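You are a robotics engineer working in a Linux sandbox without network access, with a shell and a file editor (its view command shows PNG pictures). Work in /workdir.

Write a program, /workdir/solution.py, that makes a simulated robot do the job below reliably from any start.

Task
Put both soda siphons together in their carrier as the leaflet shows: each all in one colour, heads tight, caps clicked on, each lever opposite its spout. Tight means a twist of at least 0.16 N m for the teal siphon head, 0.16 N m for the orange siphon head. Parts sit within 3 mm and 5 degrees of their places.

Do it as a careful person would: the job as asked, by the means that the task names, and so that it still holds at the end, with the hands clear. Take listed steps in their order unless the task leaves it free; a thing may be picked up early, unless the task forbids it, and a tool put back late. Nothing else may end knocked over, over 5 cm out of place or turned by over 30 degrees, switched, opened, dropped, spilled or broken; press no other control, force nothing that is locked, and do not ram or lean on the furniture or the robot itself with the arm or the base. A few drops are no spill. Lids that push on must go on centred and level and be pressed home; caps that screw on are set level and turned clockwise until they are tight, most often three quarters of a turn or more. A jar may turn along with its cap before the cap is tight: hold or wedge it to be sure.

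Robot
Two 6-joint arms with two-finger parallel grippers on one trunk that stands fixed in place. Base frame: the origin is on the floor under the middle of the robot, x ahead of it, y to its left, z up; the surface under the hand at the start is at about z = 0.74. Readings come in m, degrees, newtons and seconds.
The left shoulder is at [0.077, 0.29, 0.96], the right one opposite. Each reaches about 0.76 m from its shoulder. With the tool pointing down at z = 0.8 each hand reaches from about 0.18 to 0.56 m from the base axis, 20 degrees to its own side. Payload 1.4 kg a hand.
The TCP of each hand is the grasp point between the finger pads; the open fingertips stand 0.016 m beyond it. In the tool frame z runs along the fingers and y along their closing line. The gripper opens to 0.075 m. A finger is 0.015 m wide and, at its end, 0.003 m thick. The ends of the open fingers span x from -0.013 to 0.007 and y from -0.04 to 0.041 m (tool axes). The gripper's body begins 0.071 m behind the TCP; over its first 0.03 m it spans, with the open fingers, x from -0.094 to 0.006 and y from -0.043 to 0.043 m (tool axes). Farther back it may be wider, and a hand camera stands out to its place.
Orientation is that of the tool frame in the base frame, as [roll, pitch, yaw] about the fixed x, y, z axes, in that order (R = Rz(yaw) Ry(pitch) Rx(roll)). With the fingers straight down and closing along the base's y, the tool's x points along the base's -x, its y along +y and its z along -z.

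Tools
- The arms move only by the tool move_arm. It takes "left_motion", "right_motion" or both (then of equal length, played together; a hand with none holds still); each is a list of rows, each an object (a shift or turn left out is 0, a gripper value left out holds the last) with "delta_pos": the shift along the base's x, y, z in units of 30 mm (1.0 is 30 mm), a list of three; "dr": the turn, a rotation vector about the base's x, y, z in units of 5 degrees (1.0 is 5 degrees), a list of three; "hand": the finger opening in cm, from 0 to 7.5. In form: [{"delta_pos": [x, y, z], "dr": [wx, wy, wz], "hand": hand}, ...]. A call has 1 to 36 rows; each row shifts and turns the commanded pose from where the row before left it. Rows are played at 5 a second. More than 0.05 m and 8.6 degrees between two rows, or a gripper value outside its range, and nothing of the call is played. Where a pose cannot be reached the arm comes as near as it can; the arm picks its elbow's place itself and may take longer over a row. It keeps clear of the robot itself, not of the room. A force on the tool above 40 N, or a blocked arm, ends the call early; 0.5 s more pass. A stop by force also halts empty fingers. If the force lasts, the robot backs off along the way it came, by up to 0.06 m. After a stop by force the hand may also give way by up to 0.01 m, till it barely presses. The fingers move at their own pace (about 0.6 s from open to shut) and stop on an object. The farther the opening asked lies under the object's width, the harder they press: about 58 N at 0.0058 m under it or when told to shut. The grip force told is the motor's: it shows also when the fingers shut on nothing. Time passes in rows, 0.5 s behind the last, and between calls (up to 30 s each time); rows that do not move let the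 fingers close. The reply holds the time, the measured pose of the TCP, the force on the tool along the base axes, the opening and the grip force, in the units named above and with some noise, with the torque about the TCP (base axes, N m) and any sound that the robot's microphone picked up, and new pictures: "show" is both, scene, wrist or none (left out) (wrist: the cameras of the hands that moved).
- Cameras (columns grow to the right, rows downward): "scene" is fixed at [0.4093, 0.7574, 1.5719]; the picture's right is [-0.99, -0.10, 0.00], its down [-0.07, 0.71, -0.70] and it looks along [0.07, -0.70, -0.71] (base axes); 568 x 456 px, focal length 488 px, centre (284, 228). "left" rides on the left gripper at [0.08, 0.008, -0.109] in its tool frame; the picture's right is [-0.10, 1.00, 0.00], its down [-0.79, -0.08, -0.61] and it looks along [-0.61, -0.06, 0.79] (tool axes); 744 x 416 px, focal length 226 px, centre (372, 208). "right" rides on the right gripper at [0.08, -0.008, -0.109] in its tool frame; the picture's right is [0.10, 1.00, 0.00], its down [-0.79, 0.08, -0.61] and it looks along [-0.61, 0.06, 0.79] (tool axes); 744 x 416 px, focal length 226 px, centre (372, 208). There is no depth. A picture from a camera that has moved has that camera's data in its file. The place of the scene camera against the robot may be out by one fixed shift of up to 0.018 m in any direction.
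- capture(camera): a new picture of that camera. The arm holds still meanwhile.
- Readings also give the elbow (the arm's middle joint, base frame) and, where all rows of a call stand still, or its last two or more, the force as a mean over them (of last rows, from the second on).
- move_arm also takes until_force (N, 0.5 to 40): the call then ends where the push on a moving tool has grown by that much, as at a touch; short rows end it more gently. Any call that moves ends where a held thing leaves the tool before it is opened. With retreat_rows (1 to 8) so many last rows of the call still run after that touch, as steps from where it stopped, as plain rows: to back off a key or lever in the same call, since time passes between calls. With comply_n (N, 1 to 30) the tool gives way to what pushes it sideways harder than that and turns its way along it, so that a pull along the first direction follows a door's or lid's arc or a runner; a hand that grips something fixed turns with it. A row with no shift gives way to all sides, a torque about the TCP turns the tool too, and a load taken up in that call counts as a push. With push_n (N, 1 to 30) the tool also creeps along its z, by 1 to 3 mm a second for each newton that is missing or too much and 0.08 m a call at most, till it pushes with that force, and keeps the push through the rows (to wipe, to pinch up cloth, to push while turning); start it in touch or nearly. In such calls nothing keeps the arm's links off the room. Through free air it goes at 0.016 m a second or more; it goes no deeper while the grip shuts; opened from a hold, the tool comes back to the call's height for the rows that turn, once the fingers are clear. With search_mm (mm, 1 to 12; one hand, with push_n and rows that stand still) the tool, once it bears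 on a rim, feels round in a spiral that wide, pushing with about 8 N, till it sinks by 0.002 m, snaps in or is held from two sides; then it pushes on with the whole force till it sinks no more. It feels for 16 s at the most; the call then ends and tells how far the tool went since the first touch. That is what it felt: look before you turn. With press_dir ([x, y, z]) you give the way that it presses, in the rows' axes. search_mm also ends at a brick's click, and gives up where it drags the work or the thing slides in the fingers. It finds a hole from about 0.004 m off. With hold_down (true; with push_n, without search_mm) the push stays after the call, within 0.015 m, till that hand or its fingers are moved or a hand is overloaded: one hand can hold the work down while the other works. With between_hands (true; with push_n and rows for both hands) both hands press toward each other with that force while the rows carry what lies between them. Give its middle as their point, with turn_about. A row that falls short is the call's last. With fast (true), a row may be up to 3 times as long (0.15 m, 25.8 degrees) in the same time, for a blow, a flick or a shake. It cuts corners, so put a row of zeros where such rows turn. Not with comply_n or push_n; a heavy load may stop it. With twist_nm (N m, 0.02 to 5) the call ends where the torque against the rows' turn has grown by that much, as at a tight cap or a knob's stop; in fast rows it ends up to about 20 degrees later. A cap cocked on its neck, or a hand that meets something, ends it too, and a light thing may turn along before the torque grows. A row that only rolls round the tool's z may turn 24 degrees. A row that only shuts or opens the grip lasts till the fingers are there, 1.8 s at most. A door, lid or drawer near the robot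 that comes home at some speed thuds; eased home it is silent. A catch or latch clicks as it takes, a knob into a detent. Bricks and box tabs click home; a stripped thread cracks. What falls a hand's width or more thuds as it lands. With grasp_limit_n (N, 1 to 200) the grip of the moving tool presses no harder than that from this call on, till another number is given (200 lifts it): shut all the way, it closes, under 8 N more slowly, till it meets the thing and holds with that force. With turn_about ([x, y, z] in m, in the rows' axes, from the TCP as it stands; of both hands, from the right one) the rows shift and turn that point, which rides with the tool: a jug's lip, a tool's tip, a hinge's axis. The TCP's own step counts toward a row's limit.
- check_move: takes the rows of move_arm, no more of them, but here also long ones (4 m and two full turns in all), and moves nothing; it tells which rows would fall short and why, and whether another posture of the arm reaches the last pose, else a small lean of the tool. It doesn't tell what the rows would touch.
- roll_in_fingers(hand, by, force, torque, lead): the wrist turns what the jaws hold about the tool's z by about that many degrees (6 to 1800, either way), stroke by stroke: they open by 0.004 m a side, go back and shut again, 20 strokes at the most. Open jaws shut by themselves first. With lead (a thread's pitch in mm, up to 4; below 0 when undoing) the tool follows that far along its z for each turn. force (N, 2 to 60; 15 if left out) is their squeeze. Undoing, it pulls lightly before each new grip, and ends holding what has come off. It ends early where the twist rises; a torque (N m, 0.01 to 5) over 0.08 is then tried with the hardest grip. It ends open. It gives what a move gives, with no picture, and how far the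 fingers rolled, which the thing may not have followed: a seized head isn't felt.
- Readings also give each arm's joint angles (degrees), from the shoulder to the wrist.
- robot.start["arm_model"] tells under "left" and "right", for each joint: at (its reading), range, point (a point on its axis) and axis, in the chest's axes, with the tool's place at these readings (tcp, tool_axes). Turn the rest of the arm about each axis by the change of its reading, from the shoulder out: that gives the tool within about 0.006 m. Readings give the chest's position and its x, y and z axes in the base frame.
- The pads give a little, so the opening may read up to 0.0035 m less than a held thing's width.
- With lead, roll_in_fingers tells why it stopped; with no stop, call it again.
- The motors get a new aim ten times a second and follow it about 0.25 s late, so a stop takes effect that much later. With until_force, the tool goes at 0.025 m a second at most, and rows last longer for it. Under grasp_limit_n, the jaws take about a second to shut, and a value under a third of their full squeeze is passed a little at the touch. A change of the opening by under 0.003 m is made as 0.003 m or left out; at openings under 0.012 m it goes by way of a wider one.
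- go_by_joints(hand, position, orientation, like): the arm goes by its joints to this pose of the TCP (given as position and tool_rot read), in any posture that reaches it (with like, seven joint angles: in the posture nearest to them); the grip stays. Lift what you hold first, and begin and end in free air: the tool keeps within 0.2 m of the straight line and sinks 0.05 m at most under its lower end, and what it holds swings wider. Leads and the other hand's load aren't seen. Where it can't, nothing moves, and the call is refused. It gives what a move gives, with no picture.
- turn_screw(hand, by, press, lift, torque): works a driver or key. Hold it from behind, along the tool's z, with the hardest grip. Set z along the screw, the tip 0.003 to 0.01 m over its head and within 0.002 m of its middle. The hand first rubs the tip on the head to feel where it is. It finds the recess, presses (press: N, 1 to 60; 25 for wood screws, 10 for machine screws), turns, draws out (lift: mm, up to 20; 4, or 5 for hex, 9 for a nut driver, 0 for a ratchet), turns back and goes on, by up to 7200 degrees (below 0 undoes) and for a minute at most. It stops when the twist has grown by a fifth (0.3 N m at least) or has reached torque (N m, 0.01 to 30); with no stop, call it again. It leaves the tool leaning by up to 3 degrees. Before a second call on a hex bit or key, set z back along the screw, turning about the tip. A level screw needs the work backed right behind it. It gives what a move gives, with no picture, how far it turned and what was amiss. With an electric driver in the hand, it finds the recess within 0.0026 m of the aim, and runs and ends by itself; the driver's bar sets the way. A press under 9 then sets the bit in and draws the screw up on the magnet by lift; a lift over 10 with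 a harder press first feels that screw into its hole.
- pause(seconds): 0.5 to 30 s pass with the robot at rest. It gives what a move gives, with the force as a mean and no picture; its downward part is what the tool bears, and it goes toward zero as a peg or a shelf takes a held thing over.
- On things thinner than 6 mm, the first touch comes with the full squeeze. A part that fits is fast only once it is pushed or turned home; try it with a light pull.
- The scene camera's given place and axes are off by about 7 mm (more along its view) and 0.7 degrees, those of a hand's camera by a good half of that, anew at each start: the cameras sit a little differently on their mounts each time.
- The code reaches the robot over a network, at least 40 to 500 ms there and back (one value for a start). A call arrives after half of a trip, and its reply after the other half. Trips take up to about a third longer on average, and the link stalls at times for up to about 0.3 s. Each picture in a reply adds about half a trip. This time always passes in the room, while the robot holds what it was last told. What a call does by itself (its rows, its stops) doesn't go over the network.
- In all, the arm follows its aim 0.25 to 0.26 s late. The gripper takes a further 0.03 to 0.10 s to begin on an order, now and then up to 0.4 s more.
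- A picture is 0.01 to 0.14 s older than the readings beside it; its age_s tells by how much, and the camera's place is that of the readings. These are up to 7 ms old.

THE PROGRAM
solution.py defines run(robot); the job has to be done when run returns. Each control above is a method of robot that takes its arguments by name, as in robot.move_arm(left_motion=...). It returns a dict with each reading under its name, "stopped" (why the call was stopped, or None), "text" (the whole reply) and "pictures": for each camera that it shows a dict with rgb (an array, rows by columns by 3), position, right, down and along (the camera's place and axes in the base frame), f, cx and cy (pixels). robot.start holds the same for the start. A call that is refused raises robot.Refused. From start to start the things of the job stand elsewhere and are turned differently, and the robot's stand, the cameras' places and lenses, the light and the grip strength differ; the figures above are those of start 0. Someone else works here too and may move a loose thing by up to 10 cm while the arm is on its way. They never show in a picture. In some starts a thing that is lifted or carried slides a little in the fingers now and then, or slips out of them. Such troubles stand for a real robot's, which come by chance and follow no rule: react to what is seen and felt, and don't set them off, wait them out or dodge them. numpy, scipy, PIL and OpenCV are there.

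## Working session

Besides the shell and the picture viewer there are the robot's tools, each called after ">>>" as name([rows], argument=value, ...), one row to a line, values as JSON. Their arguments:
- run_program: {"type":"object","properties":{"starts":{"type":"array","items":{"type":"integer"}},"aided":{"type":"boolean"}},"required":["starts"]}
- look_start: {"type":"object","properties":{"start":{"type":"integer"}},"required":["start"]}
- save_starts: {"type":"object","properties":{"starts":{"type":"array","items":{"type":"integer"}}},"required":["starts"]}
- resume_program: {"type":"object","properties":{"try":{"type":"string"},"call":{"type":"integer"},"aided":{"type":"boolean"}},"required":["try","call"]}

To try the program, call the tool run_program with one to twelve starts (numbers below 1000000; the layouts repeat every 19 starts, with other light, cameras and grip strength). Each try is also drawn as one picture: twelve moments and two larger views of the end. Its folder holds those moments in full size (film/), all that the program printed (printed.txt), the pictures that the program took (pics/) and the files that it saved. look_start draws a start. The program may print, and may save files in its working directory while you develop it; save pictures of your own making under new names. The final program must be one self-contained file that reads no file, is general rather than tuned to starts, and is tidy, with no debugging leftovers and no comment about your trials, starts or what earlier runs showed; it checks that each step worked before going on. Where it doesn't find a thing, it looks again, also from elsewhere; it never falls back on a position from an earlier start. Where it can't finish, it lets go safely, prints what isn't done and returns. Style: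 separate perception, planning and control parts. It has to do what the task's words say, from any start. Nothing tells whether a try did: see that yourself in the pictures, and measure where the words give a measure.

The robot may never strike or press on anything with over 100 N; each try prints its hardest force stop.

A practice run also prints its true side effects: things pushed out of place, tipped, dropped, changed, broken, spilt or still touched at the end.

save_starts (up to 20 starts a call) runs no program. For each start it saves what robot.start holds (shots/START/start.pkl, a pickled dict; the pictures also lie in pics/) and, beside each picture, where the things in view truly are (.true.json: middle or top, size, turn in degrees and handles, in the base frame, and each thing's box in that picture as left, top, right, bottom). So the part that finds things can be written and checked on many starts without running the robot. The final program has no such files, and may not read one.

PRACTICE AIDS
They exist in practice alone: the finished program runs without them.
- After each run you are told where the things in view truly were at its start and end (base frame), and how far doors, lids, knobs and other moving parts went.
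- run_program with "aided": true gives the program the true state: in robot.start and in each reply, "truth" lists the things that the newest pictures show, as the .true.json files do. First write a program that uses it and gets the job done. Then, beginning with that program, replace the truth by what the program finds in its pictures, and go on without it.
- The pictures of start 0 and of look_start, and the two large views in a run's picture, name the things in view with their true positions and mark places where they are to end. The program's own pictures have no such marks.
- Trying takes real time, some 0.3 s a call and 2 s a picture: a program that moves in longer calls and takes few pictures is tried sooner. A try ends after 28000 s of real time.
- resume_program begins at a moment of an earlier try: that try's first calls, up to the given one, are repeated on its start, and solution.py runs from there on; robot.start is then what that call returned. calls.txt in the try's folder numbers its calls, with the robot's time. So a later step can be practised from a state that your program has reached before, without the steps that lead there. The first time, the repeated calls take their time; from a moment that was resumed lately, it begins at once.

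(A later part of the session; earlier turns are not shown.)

>>> run_program(starts=[60,46,27,32,71,22], aided=true)

```text
start 60: the program ran to its end; ended at 180 s after 79 calls; force stops 0; side effects: none; picture: runs/032_start60/film.png
truly, at the start (base frame, m): teal siphon bottle middle [0.405, 0.448, 0.817], turned 5.0 degrees; rubber neck seal middle [0.539, 0.252, 0.747], turned -95.0 degrees; dip tube middle [0.504, -0.126, 0.819], turned -89.0 degrees; brass valve pin middle [0.434, 0.305, 0.756], turned 40.0 degrees; orange siphon bottle middle [0.377, 0.141, 0.817], turned -118.0 degrees; rubber neck seal middle [0.654, -0.139, 0.747], turned -45.0 degrees; dip tube middle [0.505, -0.19, 0.819], turned -89.0 degrees; brass valve pin middle [0.479, -0.062, 0.756], turned 176.0 degrees; teal siphon head middle [0.601, -0.28, 0.756], turned 86.0 degrees; teal lever cap middle [0.442, 0.022, 0.754], turned -153.0 degrees; orange siphon head middle [0.778, -0.176, 0.756], turned 141.0 degrees; orange lever cap middle [0.475, -0.296, 0.754], turned 141.0 degrees; tube stand middle [0.505, -0.158, 0.769], turned -89.0 degrees; siphon carrier middle [0.6, 0.07, 0.762], turned -90.0 degrees
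truly, at the end (base frame, m): teal siphon bottle middle [0.405, 0.448, 0.817], turned 5.0 degrees; rubber neck seal middle [0.539, 0.252, 0.747], turned -95.0 degrees; dip tube middle [0.504, -0.126, 0.819], turned -89.0 degrees; brass valve pin middle [0.434, 0.305, 0.756], turned 40.0 degrees; orange siphon bottle middle [0.377, 0.141, 0.817], turned -118.0 degrees; rubber neck seal middle [0.654, -0.139, 0.747], turned -45.0 degrees; dip tube middle [0.505, -0.19, 0.819], turned -89.0 degrees; brass valve pin middle [0.479, -0.062, 0.756], turned 176.0 degrees; teal siphon head middle [0.601, -0.28, 0.756], turned 86.0 degrees; teal lever cap middle [0.442, 0.022, 0.754], turned -153.0 degrees; orange siphon head middle [0.519, -0.422, 0.756], turned 86.0 degrees; orange lever cap middle [0.475, -0.296, 0.754], turned 141.0 degrees; tube stand middle [0.505, -0.158, 0.769], turned -89.0 degrees
Setback: the orange head isn't where it was
move: 79 calls, 179 s, real 374 s, cpu 66 s, 389 MB

start 46: the program ran to its end; ended at 190 s after 82 calls; force stops 0; side effects: none; picture: runs/032_start46/film.png
truly, at the start (base frame, m): teal siphon bottle middle [0.444, 0.383, 0.817], turned -128.0 degrees; rubber neck seal middle [0.431, 0.067, 0.747], turned 159.0 degrees; dip tube middle [0.492, -0.031, 0.819], turned -84.0 degrees; brass valve pin middle [0.505, 0.022, 0.756], turned 135.0 degrees; orange siphon bottle middle [0.428, 0.239, 0.817], turned -142.0 degrees; rubber neck seal middle [0.636, 0.414, 0.747], turned -61.0 degrees; dip tube middle [0.498, -0.095, 0.819], turned -84.0 degrees; brass valve pin middle [0.427, 0.114, 0.756], turned -59.0 degrees; teal siphon head middle [0.485, -0.205, 0.756], turned 117.0 degrees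; teal lever cap middle [0.576, -0.34, 0.754], turned -112.0 degrees; orange siphon head middle [0.635, -0.007, 0.756], turned -180.0 degrees; orange lever cap middle [0.646, -0.131, 0.754], turned 66.0 degrees; tube stand middle [0.495, -0.063, 0.769], turned -84.0 degrees; siphon carrier middle [0.6, 0.17, 0.762], turned -90.0 degrees
truly, at the end (base frame, m): teal siphon bottle middle [0.444, 0.383, 0.817], turned -128.0 degrees; rubber neck seal middle [0.431, 0.067, 0.747], turned 159.0 degrees; dip tube middle [0.492, -0.031, 0.819], turned -84.0 degrees; brass valve pin middle [0.505, 0.022, 0.756], turned 135.0 degrees; orange siphon bottle middle [0.428, 0.239, 0.817], turned -142.0 degrees; rubber neck seal middle [0.636, 0.414, 0.747], turned -61.0 degrees; dip tube middle [0.498, -0.095, 0.819], turned -84.0 degrees; teal siphon head middle [0.485, -0.205, 0.756], turned 117.0 degrees; teal lever cap middle [0.576, -0.34, 0.754], turned -112.0 degrees; orange siphon head middle [0.309, -0.116, 0.755], turned 145.0 degrees; orange lever cap middle [0.646, -0.131, 0.754], turned 66.0 degrees; tube stand middle [0.495, -0.063, 0.769], turned -84.0 degrees; siphon carrier middle [0.6, 0.17, 0.762], turned -90.0 degrees
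move: 82 calls, 189 s, real 367 s, cpu 88 s, 403 MB

start 27: the program ran to its end; ended at 51 s after 24 calls; force stops 0; side effects: none; picture: runs/032_start27/film.png
truly, at the start (base frame, m): teal siphon bottle middle [0.444, 0.383, 0.817], turned -128.0 degrees; rubber neck seal middle [0.431, 0.067, 0.747], turned 159.0 degrees; dip tube middle [0.492, -0.031, 0.819], turned -84.0 degrees; brass valve pin middle [0.505, 0.022, 0.756], turned 135.0 degrees; orange siphon bottle middle [0.428, 0.239, 0.817], turned -142.0 degrees; rubber neck seal middle [0.636, 0.414, 0.747], turned -61.0 degrees; dip tube middle [0.498, -0.095, 0.819], turned -84.0 degrees; brass valve pin middle [0.427, 0.114, 0.756], turned -59.0 degrees; teal siphon head middle [0.485, -0.205, 0.756], turned 117.0 degrees; teal lever cap middle [0.576, -0.34, 0.754], turned -112.0 degrees; orange siphon head middle [0.635, -0.007, 0.756], turned -180.0 degrees; orange lever cap middle [0.646, -0.131, 0.754], turned 66.0 degrees; tube stand middle [0.495, -0.063, 0.769], turned -84.0 degrees; siphon carrier middle [0.6, 0.17, 0.762], turned -90.0 degrees
truly, at the end (base frame, m): teal siphon bottle middle [0.444, 0.383, 0.817], turned -128.0 degrees; dip tube middle [0.492, -0.031, 0.819], turned -84.0 degrees; brass valve pin middle [0.505, 0.022, 0.756], turned 135.0 degrees; orange siphon bottle middle [0.428, 0.239, 0.817], turned -142.0 degrees; rubber neck seal middle [0.636, 0.414, 0.747], turned -61.0 degrees; dip tube middle [0.498, -0.095, 0.819], turned -84.0 degrees; brass valve pin middle [0.427, 0.114, 0.756], turned -59.0 degrees; teal siphon head middle [0.485, -0.205, 0.756], turned 117.0 degrees; teal lever cap middle [0.576, -0.34, 0.754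], turned -112.0 degrees; orange siphon head middle [0.635, -0.007, 0.756], turned -180.0 degrees; orange lever cap middle [0.646, -0.131, 0.754], turned 66.0 degrees
survey: 24 calls, 51 s, real 141 s, cpu 35 s, 344 MB

start 32: the program ran to its end; ended at 150 s after 70 calls; force stops 0; side effects: none; picture: runs/032_start32/film.png
truly, at the start (base frame, m): teal siphon bottle middle [0.422, 0.27, 0.817], turned 77.0 degrees; rubber neck seal middle [0.539, -0.194, 0.747], turned -140.0 degrees; dip tube middle [0.466, -0.19, 0.819], turned -91.0 degrees; brass valve pin middle [0.336, -0.239, 0.756], turned 97.0 degrees; orange siphon bottle middle [0.725, 0.2, 0.817], turned 157.0 degrees; rubber neck seal middle [0.525, 0.371, 0.747], turned 99.0 degrees; dip tube middle [0.465, -0.254, 0.819], turned -91.0 degrees; brass valve pin middle [0.392, -0.232, 0.756], turned 42.0 degrees; teal siphon head middle [0.478, -0.386, 0.756], turned -28.0 degrees; teal lever cap middle [0.653, -0.302, 0.754], turned -82.0 degrees; orange siphon head middle [0.735, -0.195, 0.756], turned -101.0 degrees; orange lever cap middle [0.626, -0.386, 0.754], turned 87.0 degrees; tube stand middle [0.466, -0.222, 0.769], turned -91.0 degrees; siphon carrier middle [0.6, -0.03, 0.762], turned -90.0 degrees
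truly, at the end (base frame, m): teal siphon bottle middle [0.422, 0.27, 0.817], turned 77.0 degrees; rubber neck seal middle [0.539, -0.194, 0.747], turned -140.0 degrees; dip tube middle [0.466, -0.19, 0.819], turned -91.0 degrees; brass valve pin middle [0.336, -0.239, 0.756], turned 97.0 degrees; orange siphon bottle middle [0.725, 0.2, 0.817], turned 157.0 degrees; rubber neck seal middle [0.525, 0.371, 0.747], turned 99.0 degrees; dip tube middle [0.465, -0.254, 0.819], turned -91.0 degrees; brass valve pin middle [0.392, -0.232, 0.756], turned 42.0 degrees; teal siphon head middle [0.478, -0.386, 0.756], turned -28.0 degrees; teal lever cap middle [0.653, -0.302, 0.754], turned -82.0 degrees; orange siphon head middle [0.406, -0.019, 0.768], turned 32.0 degrees; orange lever cap middle [0.626, -0.386, 0.754], turned 87.0 degrees; siphon carrier middle [0.6, -0.03, 0.762], turned -90.0 degrees; tube stand middle [0.466, -0.222, 0.769], turned -91.0 degrees
Setback: stopped in row 8 (right hand): the held thing left the tool; the commanded pose is now the measured one
move: 70 calls, 150 s, real 288 s, cpu 40 s, 369 MB

start 71: the program ran to its end; ended at 336 s after 122 calls; force stops 0; side effects: none; picture: runs/032_start71/film.png
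truly, at the start (base frame, m): teal siphon bottle middle [0.387, 0.267, 0.817], turned -144.0 degrees; rubber neck seal middle [0.512, 0.048, 0.747], turned -26.0 degrees; dip tube middle [0.515, -0.305, 0.819], turned -77.0 degrees; brass valve pin middle [0.395, -0.373, 0.756], turned -103.0 degrees; orange siphon bottle middle [0.703, 0.208, 0.817], turned -178.0 degrees; rubber neck seal middle [0.352, 0.084, 0.747], turned 3.0 degrees; dip tube middle [0.529, -0.368, 0.819], turned -77.0 degrees; brass valve pin middle [0.449, -0.056, 0.756], turned 130.0 degrees; teal siphon head middle [0.417, -0.607, 0.756], turned -110.0 degrees; teal lever cap middle [0.474, -0.223, 0.754], turned -171.0 degrees; orange siphon head middle [0.318, -0.309, 0.756], turned -139.0 degrees; orange lever cap middle [0.761, -0.51, 0.754], turned -36.0 degrees; tube stand middle [0.522, -0.336, 0.769], turned -77.0 degrees; siphon carrier middle [0.6, -0.13, 0.762], turned -90.0 degrees
truly, at the end (base frame, m): teal siphon bottle middle [0.387, 0.267, 0.817], turned -144.0 degrees; dip tube middle [0.515, -0.305, 0.819], turned -77.0 degrees; orange siphon bottle middle [0.703, 0.208, 0.817], turned -178.0 degrees; rubber neck seal middle [0.352, 0.084, 0.747], turned 3.0 degrees; dip tube middle [0.529, -0.368, 0.819], turned -77.0 degrees; brass valve pin middle [0.449, -0.056, 0.756], turned 130.0 degrees; teal siphon head middle [0.417, -0.607, 0.756], turned -110.0 degrees; orange siphon head middle [0.318, -0.309, 0.756], turned -139.0 degrees; orange lever cap middle [0.513, 0.192, 0.754], turned 31.0 degrees; siphon carrier middle [0.6, -0.13, 0.762], turned -90.0 degrees; soda siphon leaflet middle [0.82, -0.126, 0.873], turned -82.0 degrees; purple flavour sign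 middle [0.315, 0.755, 0.766], turned -90.0 degrees
Setback: stopped in row 7 (right hand): the held thing left the tool; the commanded pose is now the measured one
Setback: stopped in row 8 (right hand): the held thing left the tool; the commanded pose is now the measured one
move: 122 calls, 336 s, real 697 s, cpu 177 s, 384 MB

start 22: the program ran to its end; ended at 136 s after 53 calls; force stops 0; side effects: none; picture: runs/032_start22/film.png
truly, at the start (base frame, m): teal siphon bottle middle [0.405, 0.448, 0.817], turned 5.0 degrees; rubber neck seal middle [0.539, 0.252, 0.747], turned -95.0 degrees; dip tube middle [0.504, -0.126, 0.819], turned -89.0 degrees; brass valve pin middle [0.434, 0.305, 0.756], turned 40.0 degrees; orange siphon bottle middle [0.377, 0.141, 0.817], turned -118.0 degrees; rubber neck seal middle [0.654, -0.139, 0.747], turned -45.0 degrees; dip tube middle [0.505, -0.19, 0.819], turned -89.0 degrees; brass valve pin middle [0.479, -0.062, 0.756], turned 176.0 degrees; teal siphon head middle [0.601, -0.28, 0.756], turned 86.0 degrees; teal lever cap middle [0.442, 0.022, 0.754], turned -153.0 degrees; orange siphon head middle [0.778, -0.176, 0.756], turned 141.0 degrees; orange lever cap middle [0.475, -0.296, 0.754], turned 141.0 degrees; tube stand middle [0.505, -0.158, 0.769], turned -89.0 degrees; siphon carrier middle [0.6, 0.07, 0.762], turned -90.0 degrees
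truly, at the end (base frame, m): teal siphon bottle middle [0.405, 0.448, 0.817], turned 5.0 degrees; rubber neck seal middle [0.539, 0.252, 0.747], turned -95.0 degrees; dip tube middle [0.504, -0.126, 0.819], turned -89.0 degrees; brass valve pin middle [0.434, 0.305, 0.756], turned 40.0 degrees; orange siphon bottle middle [0.377, 0.141, 0.817], turned -118.0 degrees; rubber neck seal middle [0.654, -0.139, 0.747], turned -45.0 degrees; dip tube middle [0.505, -0.19, 0.819], turned -89.0 degrees; brass valve pin middle [0.479, -0.062, 0.756], turned 176.0 degrees; teal siphon head middle [0.601, -0.28, 0.756], turned 86.0 degrees; teal lever cap middle [0.442, 0.022, 0.754], turned -153.0 degrees; orange siphon head middle [0.511, -0.422, 0.756], turned 91.0 degrees; orange lever cap middle [0.475, -0.296, 0.754], turned 141.0 degrees; tube stand middle [0.505, -0.158, 0.769], turned -89.0 degrees
move: 53 calls, 136 s, real 301 s, cpu 55 s, 389 MB
```

```bash
cd /workdir && ls runs | tail -12 && wc -l src/*.py && python3 t80.py 032_start71 032_start32 032_start60 2>&1 | tail -40
```

```text
031_start41
031_start46
031_start51
031_start52
031_start54
031_start56
032_start22
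032_start27
032_start32
032_start46
032_start60
032_start71
   208 src/control.py
   183 src/debug.py
   192 src/find.py
   185 src/geometry.py
   678 src/job.py
    69 src/parts.py
   459 src/plan.py
   139 src/shapes.py
   190 src/view.py
   449 src/world.py
  2752 total
032_start71 48 orange cap right lean 58 gap 34.6 then ['33.4'] [26. 32. 29. 28. 28.] ends [ -9.52 -13.68   7.12] [13.7   9.52 22.32] slant -0.42
032_start71 76 orange cap right lean 59 gap 35.2 then ['34.4'] [27. 28. 25. 25. 25.] ends [-11.63 -12.11   9.42] [10.29  9.61 24.92] slant -0.43
032_start71 107 orange cap right lean 55 gap 33.3 then ['32.8'] [25. 15. 21. 23. 26.] ends [-12.21 -11.59  16.88] [16.6   1.65 20.79] slant -0.05
032_start32 35 orange head right lean 52 gap 24.0 then [] [13. 11. 12. 17. 20.] ends [-12.04   3.3   53.35] [12.16 -2.94 53.33] slant 0.50
032_start32 57 orange head right lean 68 gap 24.8 then [] [13. 59. 12. 18. 26.] ends [-12.55  -0.55  53.45] [12.61  0.12 52.68] slant 0.01
032_start60 64 orange head right lean 144 gap 40.3 then ['40.0'] [14.  8. 10. 21. 23.] ends [20.56 -0.47  4.29] [-19.24   7.34   3.15] slant -0.46
```

```bash
cd /workdir && cat src/job.py
```

```text
# ======================================================================================
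# Control: moving through free air and looking about
# ======================================================================================

# Tool poses of the left hand that overlook the table from a safe height: x, y, bearing, tilt, roll.
LOOKOUTS = [(0.35, 0.25, -10, 6, 70), (0.37, 0.12, -30, 8, -15), (0.48, 0.14, -10, 30, 10), (0.48, 0.4, -5, 30, -20), (0.34, 0.35, 15, 6, -60)]


class Scout:
    """Both arms and all cameras, working on the estimate of the world."""

    def __init__(self, robot):
        self.robot, self.world = robot, World(robot.start)
        self.arms = {hand: Arm(robot, self.world, hand) for hand in self.world.hands.values()}
        self.chance = np.random.default_rng(0)

    def go(self, hand, goal, gap=None):
        """Takes a hand to a posture if there is a free way."""
        route = find_route(self.world, hand, goal, max(hand.gap, gap or 0))
        if route is not None and (gap is not None or span(hand.reading, goal) > 0.02):
            self.arms[hand].follow_route(route, gap)
        return route is not None

    def park(self, hand):
        return self.go(hand, parking_posture(self.world, hand))

    def travel(self, hand, postures, gap=None):
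        """Takes a hand to the first of these postures; the other hand makes way for all of them."""
        other, widest = self.world.other(hand), max(hand.gap, gap or 0)
        if not np.isfinite(postures).all():
            return False
        crowded = min(clearance(hand, postures, widest, other.bodies()) - clearance(hand, postures, widest, [])) < -0.01
        return not crowded and self.go(hand, postures[0], gap) or self.park(other) and self.go(hand, postures[0], gap)

    def watch(self, hand, points, **wishes):
        """Takes a hand's camera to where it sees the points."""
        goal = find_viewpoint(self.world, hand, points, **wishes)
        return goal is not None and self.go(hand, goal)

    def look(self, name, with_fingers=False):
        picture = self.robot.capture(camera=name)['pictures'][name]
        return self.world.take_in(self.world.view_of(name, picture), with_fingers)

    def find(self, things, views, near=None):
        """Seeks in so many of the latest views those of the things that are unknown or were missed.

        Returns the points where one of them may be, though the views don't settle it.
        """
        world = self.world
        finder, new, hints = Finder(world, world.views[-views:]), [], []
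        for thing in [thing for thing in things if thing.missed or not thing.found]:
            hints += finder.find(thing, near)
            new += [thing] * thing.found
        for tube in world.tubes:
            if world.stand in new and not tube.found and not tube.upset:
                tube.reset(world.stand.T @ tube.berths[0][1], six((0.3 * MM, 0.3 * MM, 0), (DEG, DEG, 0)), Thing.SNUG, world.stand)
        for rider in [thing for thing in world.known() if any(support in new for support in thing.supports())]:
            rider.missed = False
        for view in finder.views if new else []:
            world.fit(view, new)
        return hints

    def tour(self, hand, wanted, scatter=0.0):
        """Looks over the hand's half of the table, seeking the wanted things in each picture."""
        sign = 1 if hand.side == 'left' else -1
        for k, lookout in enumerate(LOOKOUTS):
            x, y, bearing, tilt, roll = self.chance.normal(lookout, scatter * np.array([0.03, 0.06, 15, 6, 15]))
            goal = hand.readings_for(tool_pose((x, sign * y, 0.99 + 0.03 * scatter), sign * bearing * DEG, tilt * DEG, sign * roll * DEG))
            if (np.isfinite(strain(goal)) and clearance(hand, goal[None], 0.075, obstacles_for(self.world, hand))[0] > 0.015
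                    and self.travel(hand, goal[None], (0.075, 0.03)[k % 2])):
                self.look(hand.side, with_fingers=not scatter)
                for hint in self.find(wanted, 3)[:scatter > 0]:
                    self.glance(hint, nearest=0.22, least_drop=40 * DEG)
                    self.find(wanted, 2)
                if not scatter:
                    self.world.table_edge = Finder(self.world, self.world.views).table_edge() or self.world.table_edge
                elif all(thing.found for thing in wanted):
                    return
        self.park(hand)

    def survey(self):
        """Finds the big things first and learns the arms' errors from them, then finds the small ones."""
        world = self.world
        big = [world.carrier, *world.bottles, world.stand]
        for name in ('scene', *world.hands):
            self.look(name, with_fingers=True)
            world.table_edge = Finder(world, world.views).table_edge() or world.table_edge
            self.find(big, 3)
        for hand in self.arms:
            self.tour(hand, big)
        self.look('scene')
        self.find(big, World.MEMORY)
        world.go_over()
        world.leaflet.reset(Finder(world, world.views).leaflet_pose(), np.zeros(6), Thing.SLIDES)
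        wanted = [thing for thing in world.things if thing.kind != 'tube']
        self.find(wanted, World.MEMORY)
        for hand in self.arms:
            if not all(thing.found for thing in wanted):
                self.tour(hand, wanted, scatter=1.0)

    def empty_hands(self, point):
        """The hands that hold nothing, the one whose arm stands nearer to a point first."""
        return sorted((hand for hand in self.arms if self.world.load_of(hand) is None), key=lambda hand: norm(point - hand.foot.T[:3, 3]))

    def glance(self, point, **wishes):
        """Looks at a point from somewhere new, with an empty hand's camera if one can get there."""
        for hand in self.empty_hands(point):
            if self.watch(hand, np.array([point]), chance=self.chance, **wishes):
                return self.look(hand.side)
        return self.look('scene')

    def check_spin(self, thing, views, least=0.0):
        """Turns a head or cap to where its spout or lever shows in the latest views, if it is off by `least` or more.

        Views from its side tell little and are left out. Returns whether the others show it clearly.
        """
        telling = [view for view in self.world.views[-views:] if abs(unit(view.camera.T[:3, 3] - thing.middle) @ thing.T[:3, 1]) < 0.75]
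        error, clear = Finder(self.world, telling).spin_error(thing)
        thing.put(thing.T @ turn('z', error * (abs(error) >= least)), thing.parent)
        return clear

    def read_spin(self, thing):
        self.look('scene')
        for views in (2, 3, 4):
            self.glance(carry(thing.T, thing.shape.solids[-1].skin.mean(0)), least_drop=50 * DEG)
            if self.check_spin(thing, views):
                break

    def shows_in(self, part, support, seat, cameras):
        """Whether a part can be seen at about a seat in its support."""
        top = carry(seat, part.shape.skin.max(0) * UP)
        part.reset(seat, np.zeros(6), Thing.SNUG, support)
        part.loosen(six((0.7 * MM, 0.7 * MM, 1.5 * MM), DEG), pose(top))
        sightings = [self.look(name).get(part) for name in cameras]
        for _ in range(2):
            if not any(sighting and sighting.proves for sighting in sightings):
                sightings.append(self.glance(top).get(part))
        part.missed = not any(sighting and sighting.proves for sighting in sightings)
        return not part.missed

    def search(self, thing):
        """Seeks a thing that is unknown or was missed: in the holes nearby, around its last place, then all over the table."""
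        world, last, hints = self.world, thing.middle, []
        for support, place in [(thing.parent, inverse(thing.parent.T) @ thing.T)] if thing.supports() else thing.berths:
            if support in world.known() and norm((support.T @ place)[:2, 3] - last[:2]) < 0.06:
                if self.shows_in(thing, support, support.T @ place, ()):
                    return None if thing.kind in ROUND else self.read_spin(thing)
                thing.lose()
        for name in ('scene', *world.hands):
            self.look(name)
        for looks in range(3, 8) if thing.found or thing.upset else ():
            if looks > 3:
                self.glance(hints[0] if hints and looks % 2 else last, nearest=0.25, least_drop=40 * DEG)
            hints = self.find([thing], looks, near=(last, 0.14 + 0.04 * (looks - 3)))
            if thing.found:
                break
            thing.upset = True
        for hand in self.empty_hands(last) * 2:
            if not thing.found:
                self.tour(hand, [thing], scatter=1.0)
        if not thing.found:
            raise Setback(f'the {thing.name} is nowhere to be seen')
        thing.upset = True

    def review(self, things):
        """Searches for those of the things that are in doubt, each after what it stands on."""
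        for thing in things:
            for each in (*thing.supports()[::-1], thing):
                if (each.missed or not each.found) and each.parent not in self.arms:
                    self.search(each)


# ======================================================================================
# Control: taking things and putting them down
# ======================================================================================

# For each kind of part: the grip's force in N, how much that may squash it, and how high it is lifted.
HANDLING = {'bottle': (40, 5 * MM, 0.063), 'seal': (1.5, 9 * MM, 0.04), 'tube': (20, 5 * MM, 0.075),
            'head': (40, 5 * MM, 0.045), 'pin': (25, 5 * MM, 0.04), 'cap': (25, 5 * MM, 0.04)}


class Handler(Scout):
    """Moves loose parts."""

    def hover(self, hand, tool, rise, gap=None):
        """Takes a hand to straight above a pose."""
        self.arms[hand].reset_command()
        if not self.travel(hand, hand.readings_for(shift(z=[rise, 0]) @ tool), gap):
            raise Setback(f'the {hand.name} finds no free way')
        self.arms[hand].clear_height = tool[2, 3] + rise

    def rise(self, hand):
        """Lifts a hand straight up from among the things, as far as it reaches. An empty finger that snags is drawn back first."""
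        arm = self.arms[hand]
        heights = np.linspace(arm.clear_height - hand.T[2, 3], 0, 12)
        reached = np.isfinite(strain(hand.readings_for(shift(z=heights) @ hand.T), DEG))
        if reached.any() and heights[reached][0] > 5 * MM:
            low, high = hand.T, shift(z=heights[reached][0]) @ hand.T
            arm.glide(high)
            if high[2, 3] - hand.T[2, 3] > 0.014 and not arm.shut:
                for tool in (shift(z=3 * MM) @ low, shift(z=3 * MM) @ low @ shift(z=-0.035), high @ shift(z=-0.035)):
                    arm.glide(tool)

    def check_sight(self, hand, *things):
        """Looks with a hand's camera, and makes sure that the things are still where they are believed."""
        self.arms[hand].check_grip()
        for load in self.world.loads():
            load.shake(3 if load.missed else 0.3)
        self.look(hand.side)
        for thing in things:
            if thing.missed:
                raise Setback(f"the {thing.name} isn't where it was")

    def approach(self, part, leg):
        """Brings the fingers to a part. Returns False if it turns out to lie too far from where the leg was planned."""
        hand, arm = leg.hand, self.arms[leg.hand]
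        grasp = inverse(part.T) @ leg.tool
        self.hover(hand, leg.tool, leg.rise, leg.gap)
        for thing in (part, *part.supports()):
            thing.shake()
        self.check_sight(hand, part, *part.supports())
        if (abs(mismatch(leg.tool, part.T @ grasp)) > six(0.01, 8 * DEG)).any():
            return False
        arm.trim(shift(z=leg.rise) @ part.T @ grasp, six((3 * MM, 3 * MM, 12 * MM), 4 * DEG), pulses=5)
        delicate = leg.makeshift or hand.reading[2] < Arm.STRETCHED
        arm.glide(shift(z=0.012 if delicate else 0.005) @ part.T @ grasp)
        self.check_sight(hand)
        arm.trim(part.T @ grasp, six(MM, 2 * DEG))
        if delicate:
            part.shake()
            self.check_sight(hand, part)
            arm.trim(part.T @ grasp, six(MM, 2.5 * DEG), pulses=6)
        return (abs(mismatch(hand.T, part.T @ grasp)) < six(4 * MM, 8 * DEG)).all()

    def take(self, part, leg):
        """Gets hold of a part and lifts it. The fingers centre it, and in a proper grasp they square it up."""
        hand, (force, squash, _) = leg.hand, HANDLING[part.kind]
        if not self.approach(part, leg):
            return self.rise(hand)
        for squeeze in (min(force, 7), min(force, 20)) if leg.makeshift else (force,):
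            self.arms[hand].fingers(0, squeeze)
        if hand.gap < 2 * MM or not (leg.makeshift or -squash < hand.gap - leg.width < 2 * MM):
            part.shake(4)
            raise Setback(f'the fingers missed the {part.name}')
        held = inverse(hand.T) @ part.T
        if leg.makeshift:
            held = shift(y=-(held @ leg.grasp)[1, 3]) @ held
        else:
            nearest = held[:3, 3] - (held[:3, 3] @ held[:3, 2]) * held[:3, 2]
            squaring = np.cross(held[:3, 2], held[:3, 2] * (1, 0, 1))
            held = shift(y=-nearest[1]) @ about(nearest, displacement(six(0, squaring))) @ held
            if part.kind == 'cap' and leg.firm:
                held = held @ turn('z', wrap((heading(held[1]) - FLATS[0]) * len(FLATS)) / len(FLATS))
        part.reset(hand.T @ held, np.zeros(6), Thing.IN_GRIP, hand)
        part.firm = leg.firm
        part.shake(3 if leg.makeshift else 1)
        self.rise(hand)
        self.check_sight(hand, part)

    def release(self, hand, part, support, play):
        part.attach(support, play)
        self.arms[hand].fingers(hand.gap + OPENING)

    def set_down(self, part, leg):
        """Puts a held part on the table; one that has shifted out of sight is let go a little higher."""
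        hand, arm = leg.hand, self.arms[leg.hand]
        self.hover(hand, leg.tool, leg.rise)
        self.check_sight(hand)
        arm.glide(shift(z=7 * MM) @ leg.place @ inverse(part.T) @ hand.T, free=not part.missed)
        self.check_sight(hand)
        if not part.missed:
            arm.trim(shift(z=MM) @ leg.place @ inverse(part.T) @ hand.T, six((5 * MM, 5 * MM, 1.2 * MM), (1.5 * DEG, 1.5 * DEG, 4 * DEG)), part.middle)
        drop = carry(leg.place, part.shape.solids[0].skin)[:, 2].min() - TABLE
        landing = pose((part.middle - carry(leg.place, part.shape.middle)) * (1, 1, 0) - drop * UP) @ leg.place
        self.release(hand, part, None, Thing.SLIDES)
        part.reset(landing, 2 * Thing.SLIDES + (abs(landing[2, 2]) < 0.5) * six(0.2 * MM, DEG), Thing.SLIDES)
        part.upset = True
        self.rise(hand)
        self.check_sight(hand, part)

    def put_aside(self, part):
        """Sets a held part down on a free spot of the table."""
        tables = table_poses(self.world, part)
        for drop in (0, 0.008, 0.02) if tables else ():
< truncated lines 285-394 >
... pulses=8)
            if turned < 5 * DEG:
                break
        arm.glide(joint.tool(joint.depth + 0.006), step=0.004)

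    def enter(self, hand, joint, observer):
        """Aims the part at its hole along the arc that the shoulder alone will give, then lowers it along that arc."""
        arm, part = self.arms[hand], joint.part
        tolerance = six((joint.aim, joint.aim, 1.5 * MM), (2.2 * DEG, 2.2 * DEG, 1.3 * DEG if part.kind == 'cap' else 5 * DEG))
        for looks in range(6):
            arc = joint_twists(hand.frames(hand.reading), joint.seat(joint.depth)[:3, 3])[:3, 1]
            start, axes = pose(-unit(arc) * 3.5 * MM) @ joint.tool(joint.depth), along(np.zeros(3), arc)[:3, :3]
            if looks and abs(arm.error(start, part.T[:3, 3], tolerance, axes)[0]).max() < 1.2 + 0.2 * looks:
                break
            arm.trim(start, tolerance, part.T[:3, 3], axes, pulses=14)
            self.look_at_joint(hand, joint, observer)
        kicks = arm.kicks
        for _ in range(8):
            left = joint.offset()[2] - (joint.depth - 0.005)
            if left < 0.7 * MM:
                break
            arm.pulse(np.eye(6)[1] * min(left, 0.003) / norm(arc))
        arm.kicks = kicks  # kicks that met the base teach nothing about the joints
        if joint.depth > 0.015 or part.kind == 'cap':
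            self.look_at_joint(hand, joint, observer)
        if joint.offset()[2] > joint.depth - (0.8 if part.kind == 'seal' else 2.5) * MM:
            raise Setback(f"the {part.name} doesn't go in")
        if abs(joint.offset()[5]) > 2.8 * DEG and part.kind == 'cap':
            raise Setback(f"the {part.name}'s lever isn't opposite the spout yet")

    def push_home(self, hand, joint):
        """Lowers a part that has entered, and presses it where it needs that."""
        arm, kind = self.arms[hand], joint.part.kind
        if kind == 'cap':
            arm.fingers(0, 50)
            arm.heard = ''
            for force in (18, 22, 26):
                if 'snap' not in arm.heard:
                    arm.press(force)
            joint.clicked = 'snap' in arm.heard
        elif kind == 'head':
            arm.press(5)
        else:
            for _ in range(2):
                if joint.offset()[2] > 2.5 * MM:
                    arm.glide(joint.tool(0), step=0.004 + 0.03 * joint.offset()[2], free=False)
        self.check_sight(hand, joint.part)
        if joint.offset()[2] > 6.5 * MM:
            raise Setback(f'the {joint.part.name} stops short of its seat')

    def confirm(self, joint, cameras):
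        """Looks whether a part that is no longer held sits in its seat."""
        part, kind = joint.part, joint.part.kind
        top, seat = part.shape.skin.max(0) * UP, joint.seat()
        if self.shows_in(part, joint.base, seat @ turn('z', joint.offset()[5]), cameras):
            aside, height = norm((carry(part.T, top) - carry(joint.seat(), top))[:2]), joint.offset()[2]
            allowed = {'bottle': 5, 'cap': 1.5 if joint.clicked else 0.8}.get(kind, 2.5) * MM
            joint.confirmed = aside < 3 * MM and height < allowed
        if joint.confirmed:
            play = 1.0 if kind in ('bottle', 'head') else 0.3
            part.expect(joint.seat(), six((play * MM, play * MM, (1.3 if kind == 'head' else 0.3) * MM), (play * DEG, play * DEG, 1)), joint.base)
        return joint.confirmed

    def fit(self, joint):
        """Brings a part to its base and puts it home."""
        part = joint.part
        joint.tries, joint.confirmed = joint.tries + 1, False
        self.review([joint.base, part])
        if part.parent is joint.base and self.confirm(joint, ()):
            return
        for load in self.world.loads():
            if load is not part or joint.tries % 3 == 0:
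                self.put_aside(load)
        self.review([part])
        hand = self.bring(part, joint.goals, joint.rises)
        for thing in (joint.base, *joint.base.supports()):
            thing.shake()
        self.check_sight(hand, part, joint.base, *joint.base.supports())
        observer = self.call_observer(hand, joint)
        self.line_up(hand, joint, observer)
        self.enter(hand, joint, observer)
        self.push_home(hand, joint)
        self.release(hand, part, joint.base, Thing.LOOSE)
        self.arms[hand].clear_height = hand.T[2, 3] + 0.04
        self.rise(hand)
        if not self.confirm(joint, [hand.side, observer]):
            raise Setback(f"the {part.name} doesn't sit in its place")
        if part.kind == 'cap' and self.check_spin(part, 2) and abs(joint.offset()[5]) > 5 * DEG:
            print(f"Not done: the {part.name} has locked with its lever not quite opposite the spout")


# ======================================================================================
# The job: screwing a head on
# ======================================================================================

class Thread:
    """A head on its bottle, and what is known of the turning so far."""
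    PITCH, FOOT, SEAT = 0.003, 0.154, 0.145

    def __init__(self, joint):
        self.joint, self.head, self.bottle = joint, joint.part, joint.base
        self.turned, self.free_torques, self.hard_strokes, self.hard_turn = 0.0, [], 0, 0.0
        self.faced = False

    def height(self):
        return (inverse(self.bottle.T) @ self.head.T)[2, 3]

    def tight(self):
        """The head is down on its seat, and has gone on resisting while the bottle was pressed into its pocket."""
        return self.hard_strokes >= 2 or self.hard_turn > 500 * DEG

    def advance(self, angle):
        """Moves the head's estimate by a clockwise turn."""
        sink = np.clip(self.PITCH * angle / (2 * math.pi), 0, max(self.height() - self.SEAT, 0))
        self.head.put(self.head.T @ turn('z', -angle) @ shift(z=-sink), self.bottle)
        self.head.loosen(six((0.2 * MM, 0.2 * MM, 0.1 * MM + 0.6 * sink), 0.3 * DEG), self.head.T)
        self.bottle.loosen(six((0.7 * MM, 0.7 * MM, 0), (0.2 * DEG, 0.2 * DEG, 0)), self.bottle.T)
        self.bottle.parent.shake()
        self.turned += angle


class Assembler(Fitter):
    """Takes the leaflet's steps in their order."""
    TRIES, PATIENCE = 8, 4000  # for each step, and seconds for the whole job

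    def swing_to(self, sweep, bearing):
        """Takes the open fingers around the head to a bearing, and shuts them on it."""
        hand, arm, head = sweep.hand, self.arms[sweep.hand], sweep.head
        now = sweep.bearing()
        if norm(hand.T[:3, 3] - sweep.tool(now)[:3, 3]) > 0.012 or not sweep.last - 0.2 < now < sweep.first + 0.2:
            self.hover(hand, sweep.tool(bearing), 0.035, Sweep.OPEN + 0.01)
            self.check_sight(hand, head)
            arm.trim(sweep.tool(bearing, 0.035), six((3 * MM, 3 * MM, 12 * MM), 4 * DEG), pulses=5)
            arm.glide(sweep.tool(bearing, 0.003))
        else:
            arm.reset_command()
            way = eased(3 + int(abs(bearing - now) / (6 * DEG)))
            arm.run(hand.readings_for(sweep.tool(now + (bearing - now) * way, 0.001 + 0.005 * np.sin(math.pi * way) ** 0.5)))
        self.check_sight(hand, head, head.parent)
        arm.trim(sweep.tool(bearing), six((1.5 * MM, 1.5 * MM, 1.2 * MM), (2.5 * DEG, 2.5 * DEG, 5 * DEG)))
        arm.fingers(0, 40)
        if not 22 * MM < hand.gap < 36 * MM:
            raise Setback(f'the fingers missed the {head.name}')

    def stroke(self, thread, sweep, angle, push, exactly=False):
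        """Turns the head clockwise by an angle while pushing down. Returns the torque about the upright at the end."""
        hand, arm = sweep.hand, self.arms[sweep.hand]
        self.swing_to(sweep, (sweep.first + sweep.last + angle) / 2)
        start, way = sweep.bearing(), eased(4 + int(abs(angle) / (5 * DEG)))
        end = np.clip(start - angle, sweep.last - 2 * DEG, sweep.first + 2 * DEG)
        rows = np.arange(len(way))
        pushes = np.minimum(push * np.minimum((rows + 1) / 4, 1), 10 + 2.5 * rows[::-1])
        try:
            torque = arm.bear_down(hand.readings_for(sweep.tool(start + (end - start) * way)), pushes)
            if exactly:
                arm.trim(sweep.tool(end), six(2 * MM, (2.5 * DEG, 2.5 * DEG, DEG)), pulses=5)
        finally:
            thread.advance(start - sweep.bearing())
        arm.fingers(Sweep.OPEN)
        return torque

    def sweep_for(self, thread):
        self.review([thread.head])
        sweep = find_sweep(self.world, thread.head)
        if sweep is None:
            raise Setback(f'no hand can turn the {thread.head.name}')
        other = self.world.other(sweep.hand)
        postures = sweep.hand.readings_for(sweep.tool(np.linspace(sweep.first, sweep.last, 9)))
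        if clearance(sweep.hand, postures, Sweep.OPEN, other.bodies()).min() < 0.035:
            self.park(other)
        return sweep

    def tighten(self, thread):
        """Screws the head down stroke by stroke. Pushing down wedges the bottle against turning along."""
        sweep = self.sweep_for(thread)
        while not thread.tight():
            if thread.turned > 500 * DEG and thread.height() > thread.FOOT - 1.5 * MM:
                thread.turned, thread.joint.confirmed = 0.0, False
                raise Setback(f"the {thread.head.name}'s thread doesn't take")
            if thread.turned > 2200 * DEG:
                raise Setback(f"the {thread.head.name} doesn't get tight")
            hard, before = thread.height() < thread.SEAT + 1.5 * MM or thread.turned > 1150 * DEG, thread.turned
            torque = self.stroke(thread, sweep, sweep.first - sweep.last, 20 if hard else 8)
            if not hard:
                thread.free_torques.append(torque)
            elif thread.height() < thread.SEAT + 1.2 * MM:
                thread.hard_turn += thread.turned - before
                thread.hard_strokes += torque > np.median(thread.free_torques or [0.1]) + 0.08
        thread.joint.place = shift(z=thread.SEAT)
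        thread.head.expect(thread.joint.seat(), six(0.3 * MM, (0.3 * DEG, 0.3 * DEG, 1)), thread.bottle)

    def face_front(self, thread):
        """Turns the tight head on, with its bottle, till the spout points to the carrier's front."""
        head, carrier = thread.head, self.world.carrier
        for _ in range(4):
            for hand in self.arms:
                self.rise(hand)
            self.read_spin(head)
            ahead = wrap(heading(head.T[:2, 0]) - heading(carrier.T[:2, 0] * -np.sign(carrier.T[0, 0])))
            if abs(ahead) < 3 * DEG:
                break
            angle, sweep = (ahead + 25 * DEG) % (2 * math.pi) - 25 * DEG, self.sweep_for(thread)
            for strokes in range(math.ceil(abs(angle) / (sweep.first - sweep.last)), 0, -1):
                before = thread.turned
                self.stroke(thread, sweep, angle / strokes, 2, exactly=strokes == 1)
                angle -= thread.turned - before
        thread.faced = True

    def clear_the_way(self):
        """Moves those parts elsewhere that the siphons would put out of reach once they stand in the carrier."""
        world = self.world
        siphons = [(part.shape, world.carrier.T @ shift(0, y, POCKET_FLOOR + z), 0) for y in (POCKET_Y, -POCKET_Y)
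                   for part, z in ((world.bottles[0], 0), (world.heads[0], Thread.SEAT))]
        for part in (*world.seals, *world.heads, *world.pins, *world.caps):
            self.review([part])
            if part.parent is None and any_take(world, part, siphons) is None:
                self.take_anyhow(part)
            if part.parent in self.arms:
                self.put_aside(part)

    def steps(self):
        """The leaflet's steps: what each is called, which siphon it is for, a test of whether it is done, and the action."""
        world = self.world
        seals, tubes, pins = (sorted(pair, key=lambda part: -part.T[1, 3]) for pair in (world.seals, world.tubes, world.pins))
        side = np.sign(world.carrier.T[1, 1])
        joints = ([Joint(bottle, world.carrier, shift(0, side * y, POCKET_FLOOR), 33, 63, 0.8) for bottle, y in zip(world.bottles, (POCKET_Y, -POCKET_Y))]
                  + [Joint(*pair, shift(z=0.148), 7, 35, 0.35) for pair in zip(seals, world.bottles)]
                  + [Joint(*pair, shift(z=0.033), 130, 155, 0.4) for pair in zip(tubes, world.bottles)]
                  + [Joint(*pair, shift(z=Thread.FOOT), 9, 50, 0.45) for pair in zip(world.heads, world.bottles)]
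                  + [Joint(*pair, shift(z=0.036), 20, 45, 0.35) for pair in zip(pins, world.heads)]
                  + [Joint(*pair, shift(z=0.0463), 9.5, 45, 0.35) for pair in zip(world.caps, world.heads)])
        steps = []
        for k, joint in enumerate(joints):
            colour = world.bottles[k % 2].colour
            steps.append(Step(f'fitting the {joint.part.kind}', colour, joint.made, functools.partial(self.fit, joint)))
            if joint.part.kind == 'head':
                thread = Thread(joint)
                steps += [Step('tightening the head', colour, thread.tight, functools.partial(self.tighten, thread)),
                          Step('turning the spout to the front', colour, lambda thread=thread: thread.faced, functools.partial(self.face_front, thread))]
        return steps

    def attempt(self, action, recovering):
        """Returns whether an action went through without a setback."""
        try:
            if recovering:
                self.recover()
            action()
            return True
        except (Setback, ValueError) as setback:
            print(f'Setback: {setback}')
            return False

    def leave(self):
        """Puts down what is still held, and takes the hands clear."""
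        for hand in self.arms:
            self.rise(hand)
        for load in self.world.loads():
            self.put_aside(load)
        for hand in self.arms:
            self.park(hand)

    def work(self):
        went_well = any(self.attempt(self.survey, k > 0) for k in range(3))
        went_well = any(self.attempt(self.clear_the_way, k > 0 or not went_well) for k in range(3))
        steps = self.steps()
        while (step := next(iter(open_steps(steps)), None)) and step.tries < self.TRIES and self.world.clock < self.PATIENCE:
            step.tries += 1
            went_well = self.attempt(step.action, not went_well)
        any(self.attempt(self.leave, k > 0 or not went_well) for k in range(3))
        for step in open_steps(steps):
            print(f'Not done: {step.name} of the {step.colour} siphon')


class Step:
    def __init__(self, name, colour, done, action):
        self.name, self.colour, self.done, self.action, self.tries = name, colour, done, action, 0


def open_steps(steps):
    """The steps that aren't done, less those whose work a later step has already covered."""
    return [step for k, step in enumerate(steps) if not any(later.done() for later in steps[k:] if later.colour == step.colour)]


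def run(robot):
    Assembler(robot).work()
```

```bash
cd /workdir && sed -n 280,400p src/job.py
```

```text
    def put_aside(self, part):
        """Sets a held part down on a free spot of the table."""
        tables = table_poses(self.world, part)
        for drop in (0, 0.008, 0.02) if tables else ():
            leg = Transfer(self.world, part, shift(z=drop) @ np.concatenate(tables), (0, 0.045)).best_leg()
            if leg is not None:
                return self.set_down(part, leg)
        raise Setback(f'there is nowhere to put the {part.name} down')

    def take_anyhow(self, part):
        """Takes a part that lies awkwardly on the table, by whatever hold can be had."""
        leg = None if part.parent is not None else any_take(self.world, part)
        if leg is None:
            part.missed = True
            raise Setback(f'no hand can get at the {part.name}')
        self.take(part, leg)

    def bring(self, part, goals, rises):
        """Gets hold of a part so that it can go to one of the goals, and hovers with it over that one."""
        for _ in range(10):
            held = part.parent in self.arms
            if part.kind == 'cap' and not held and abs(part.T[2, 2]) > 0.5:
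                self.read_spin(part)
            leg = next_leg(self.world, part, goals(), rises())
            if leg is None:
                (self.put_aside if held else self.take_anyhow)(part)
            elif not held:
                self.take(part, leg)
            elif not leg.at_goal:
                self.set_down(part, leg)
            else:
                self.hover(leg.hand, leg.tool, leg.rise)
                return leg.hand
        raise Setback(f'there is no way to bring the {part.name} to its place')

    def recover(self):
        """After a setback, makes sure of what the hands still hold, and lifts them from among the things."""
        next(iter(self.arms.values())).wait(1.5)
        for hand, arm in self.arms.items():
            with contextlib.suppress(Setback):
                arm.check_grip()
            if arm.shut and self.world.load_of(hand) is None:
                arm.fingers(max(arm.opening, hand.gap + 0.008))
            with contextlib.suppress(Setback):
                self.rise(hand)


# ======================================================================================
# The job: fitting a part to its base
# ======================================================================================

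class Joint:
    """How a part sits on its base: where, how deep in, how high above that it is clear, and how nearly it must be aimed."""

    def __init__(self, part, base, place, depth, rise, aim):
        self.part, self.base, self.place = part, base, place
        self.depth, self.rise, self.aim = depth * MM, rise * MM, aim * MM
        self.confirmed, self.clicked, self.tries = False, False, 0
        part.berths.append((base, place))

    def made(self):
        return self.confirmed and self.part.found and self.part.parent is self.base and not self.part.missed

    def goals(self):
        return self.base.T @ self.place @ turn('z', SPINS[:1 if self.part.kind == 'cap' else None])

    def rises(self):
        """How high the part must be lifted from where it is, and from how high it comes down on its base."""
        return self.rise if self.part.parent is self.base else HANDLING[self.part.kind][2], self.rise

    def seat(self, height=0.0):
        """The part's pose at a height above its home; all but caps may keep the turn that they have."""
        T = self.base.T @ self.place
        spin = 0 if self.part.kind == 'cap' else heading((inverse(T) @ self.part.T)[:2, 0])
        return T @ turn('z', spin) @ shift(z=height)

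    def tool(self, height):
        """The pose of the hand that holds the part there."""
        return self.seat(height) @ inverse(self.part.T) @ self.part.parent.T

    def offset(self):
        """Where the part is, seen from its seat."""
        return mismatch(np.eye(4), inverse(self.seat()) @ self.part.T)


class Fitter(Handler):
    """Fits parts together."""

    def call_observer(self, hand, joint):
        """Brings the other hand's camera to see the joint from the side. Returns the name of the camera that watches."""
        other, seated = self.world.other(hand), hand.readings_for(joint.tool(0))
        points = carry(joint.seat(), np.outer([0.004, 0.008, 0.012], UP) + joint.depth * UP)
        watched = self.watch(other, points, across=unit((points[0] - hand.camera.T[:3, 3]) * (1, 1, 0)),
                             also_clear=hand.bodies(seated) if np.isfinite(seated).all() else (),
                             chance=self.chance if joint.tries > 1 else None)
        return other.side if watched else 'scene'

    def look_at_joint(self, hand, joint, observer):
        self.check_sight(hand, joint.part, joint.base)
        self.look(observer)
        if joint.part.missed and observer != 'scene':
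            raise Setback(f'the {joint.part.name} has shifted in the fingers')
        if joint.part.kind == 'cap':
            self.check_spin(joint.base, 5)
            self.check_spin(joint.part, 2, least=8 * DEG)

    def line_up(self, hand, joint, observer):
        """Holds the part square to its base, a little above the hole."""
        arm, height = self.arms[hand], joint.depth + 0.012
        arm.glide(joint.tool(height))
        for _ in range(2):
            self.look_at_joint(hand, joint, observer)
            turned = abs(joint.offset()[3:]).max()
            arm.trim(joint.tool(height), six((2 * MM, 2 * MM, 4 * MM), 1.2 * DEG), joint.part.T[:3, 3], pulses=8)
            if turned < 5 * DEG:
                break
        arm.glide(joint.tool(joint.depth + 0.006), step=0.004)

    def enter(self, hand, joint, observer):
        """Aims the part at its hole along the arc that the shoulder alone will give, then lowers it along that arc."""
```

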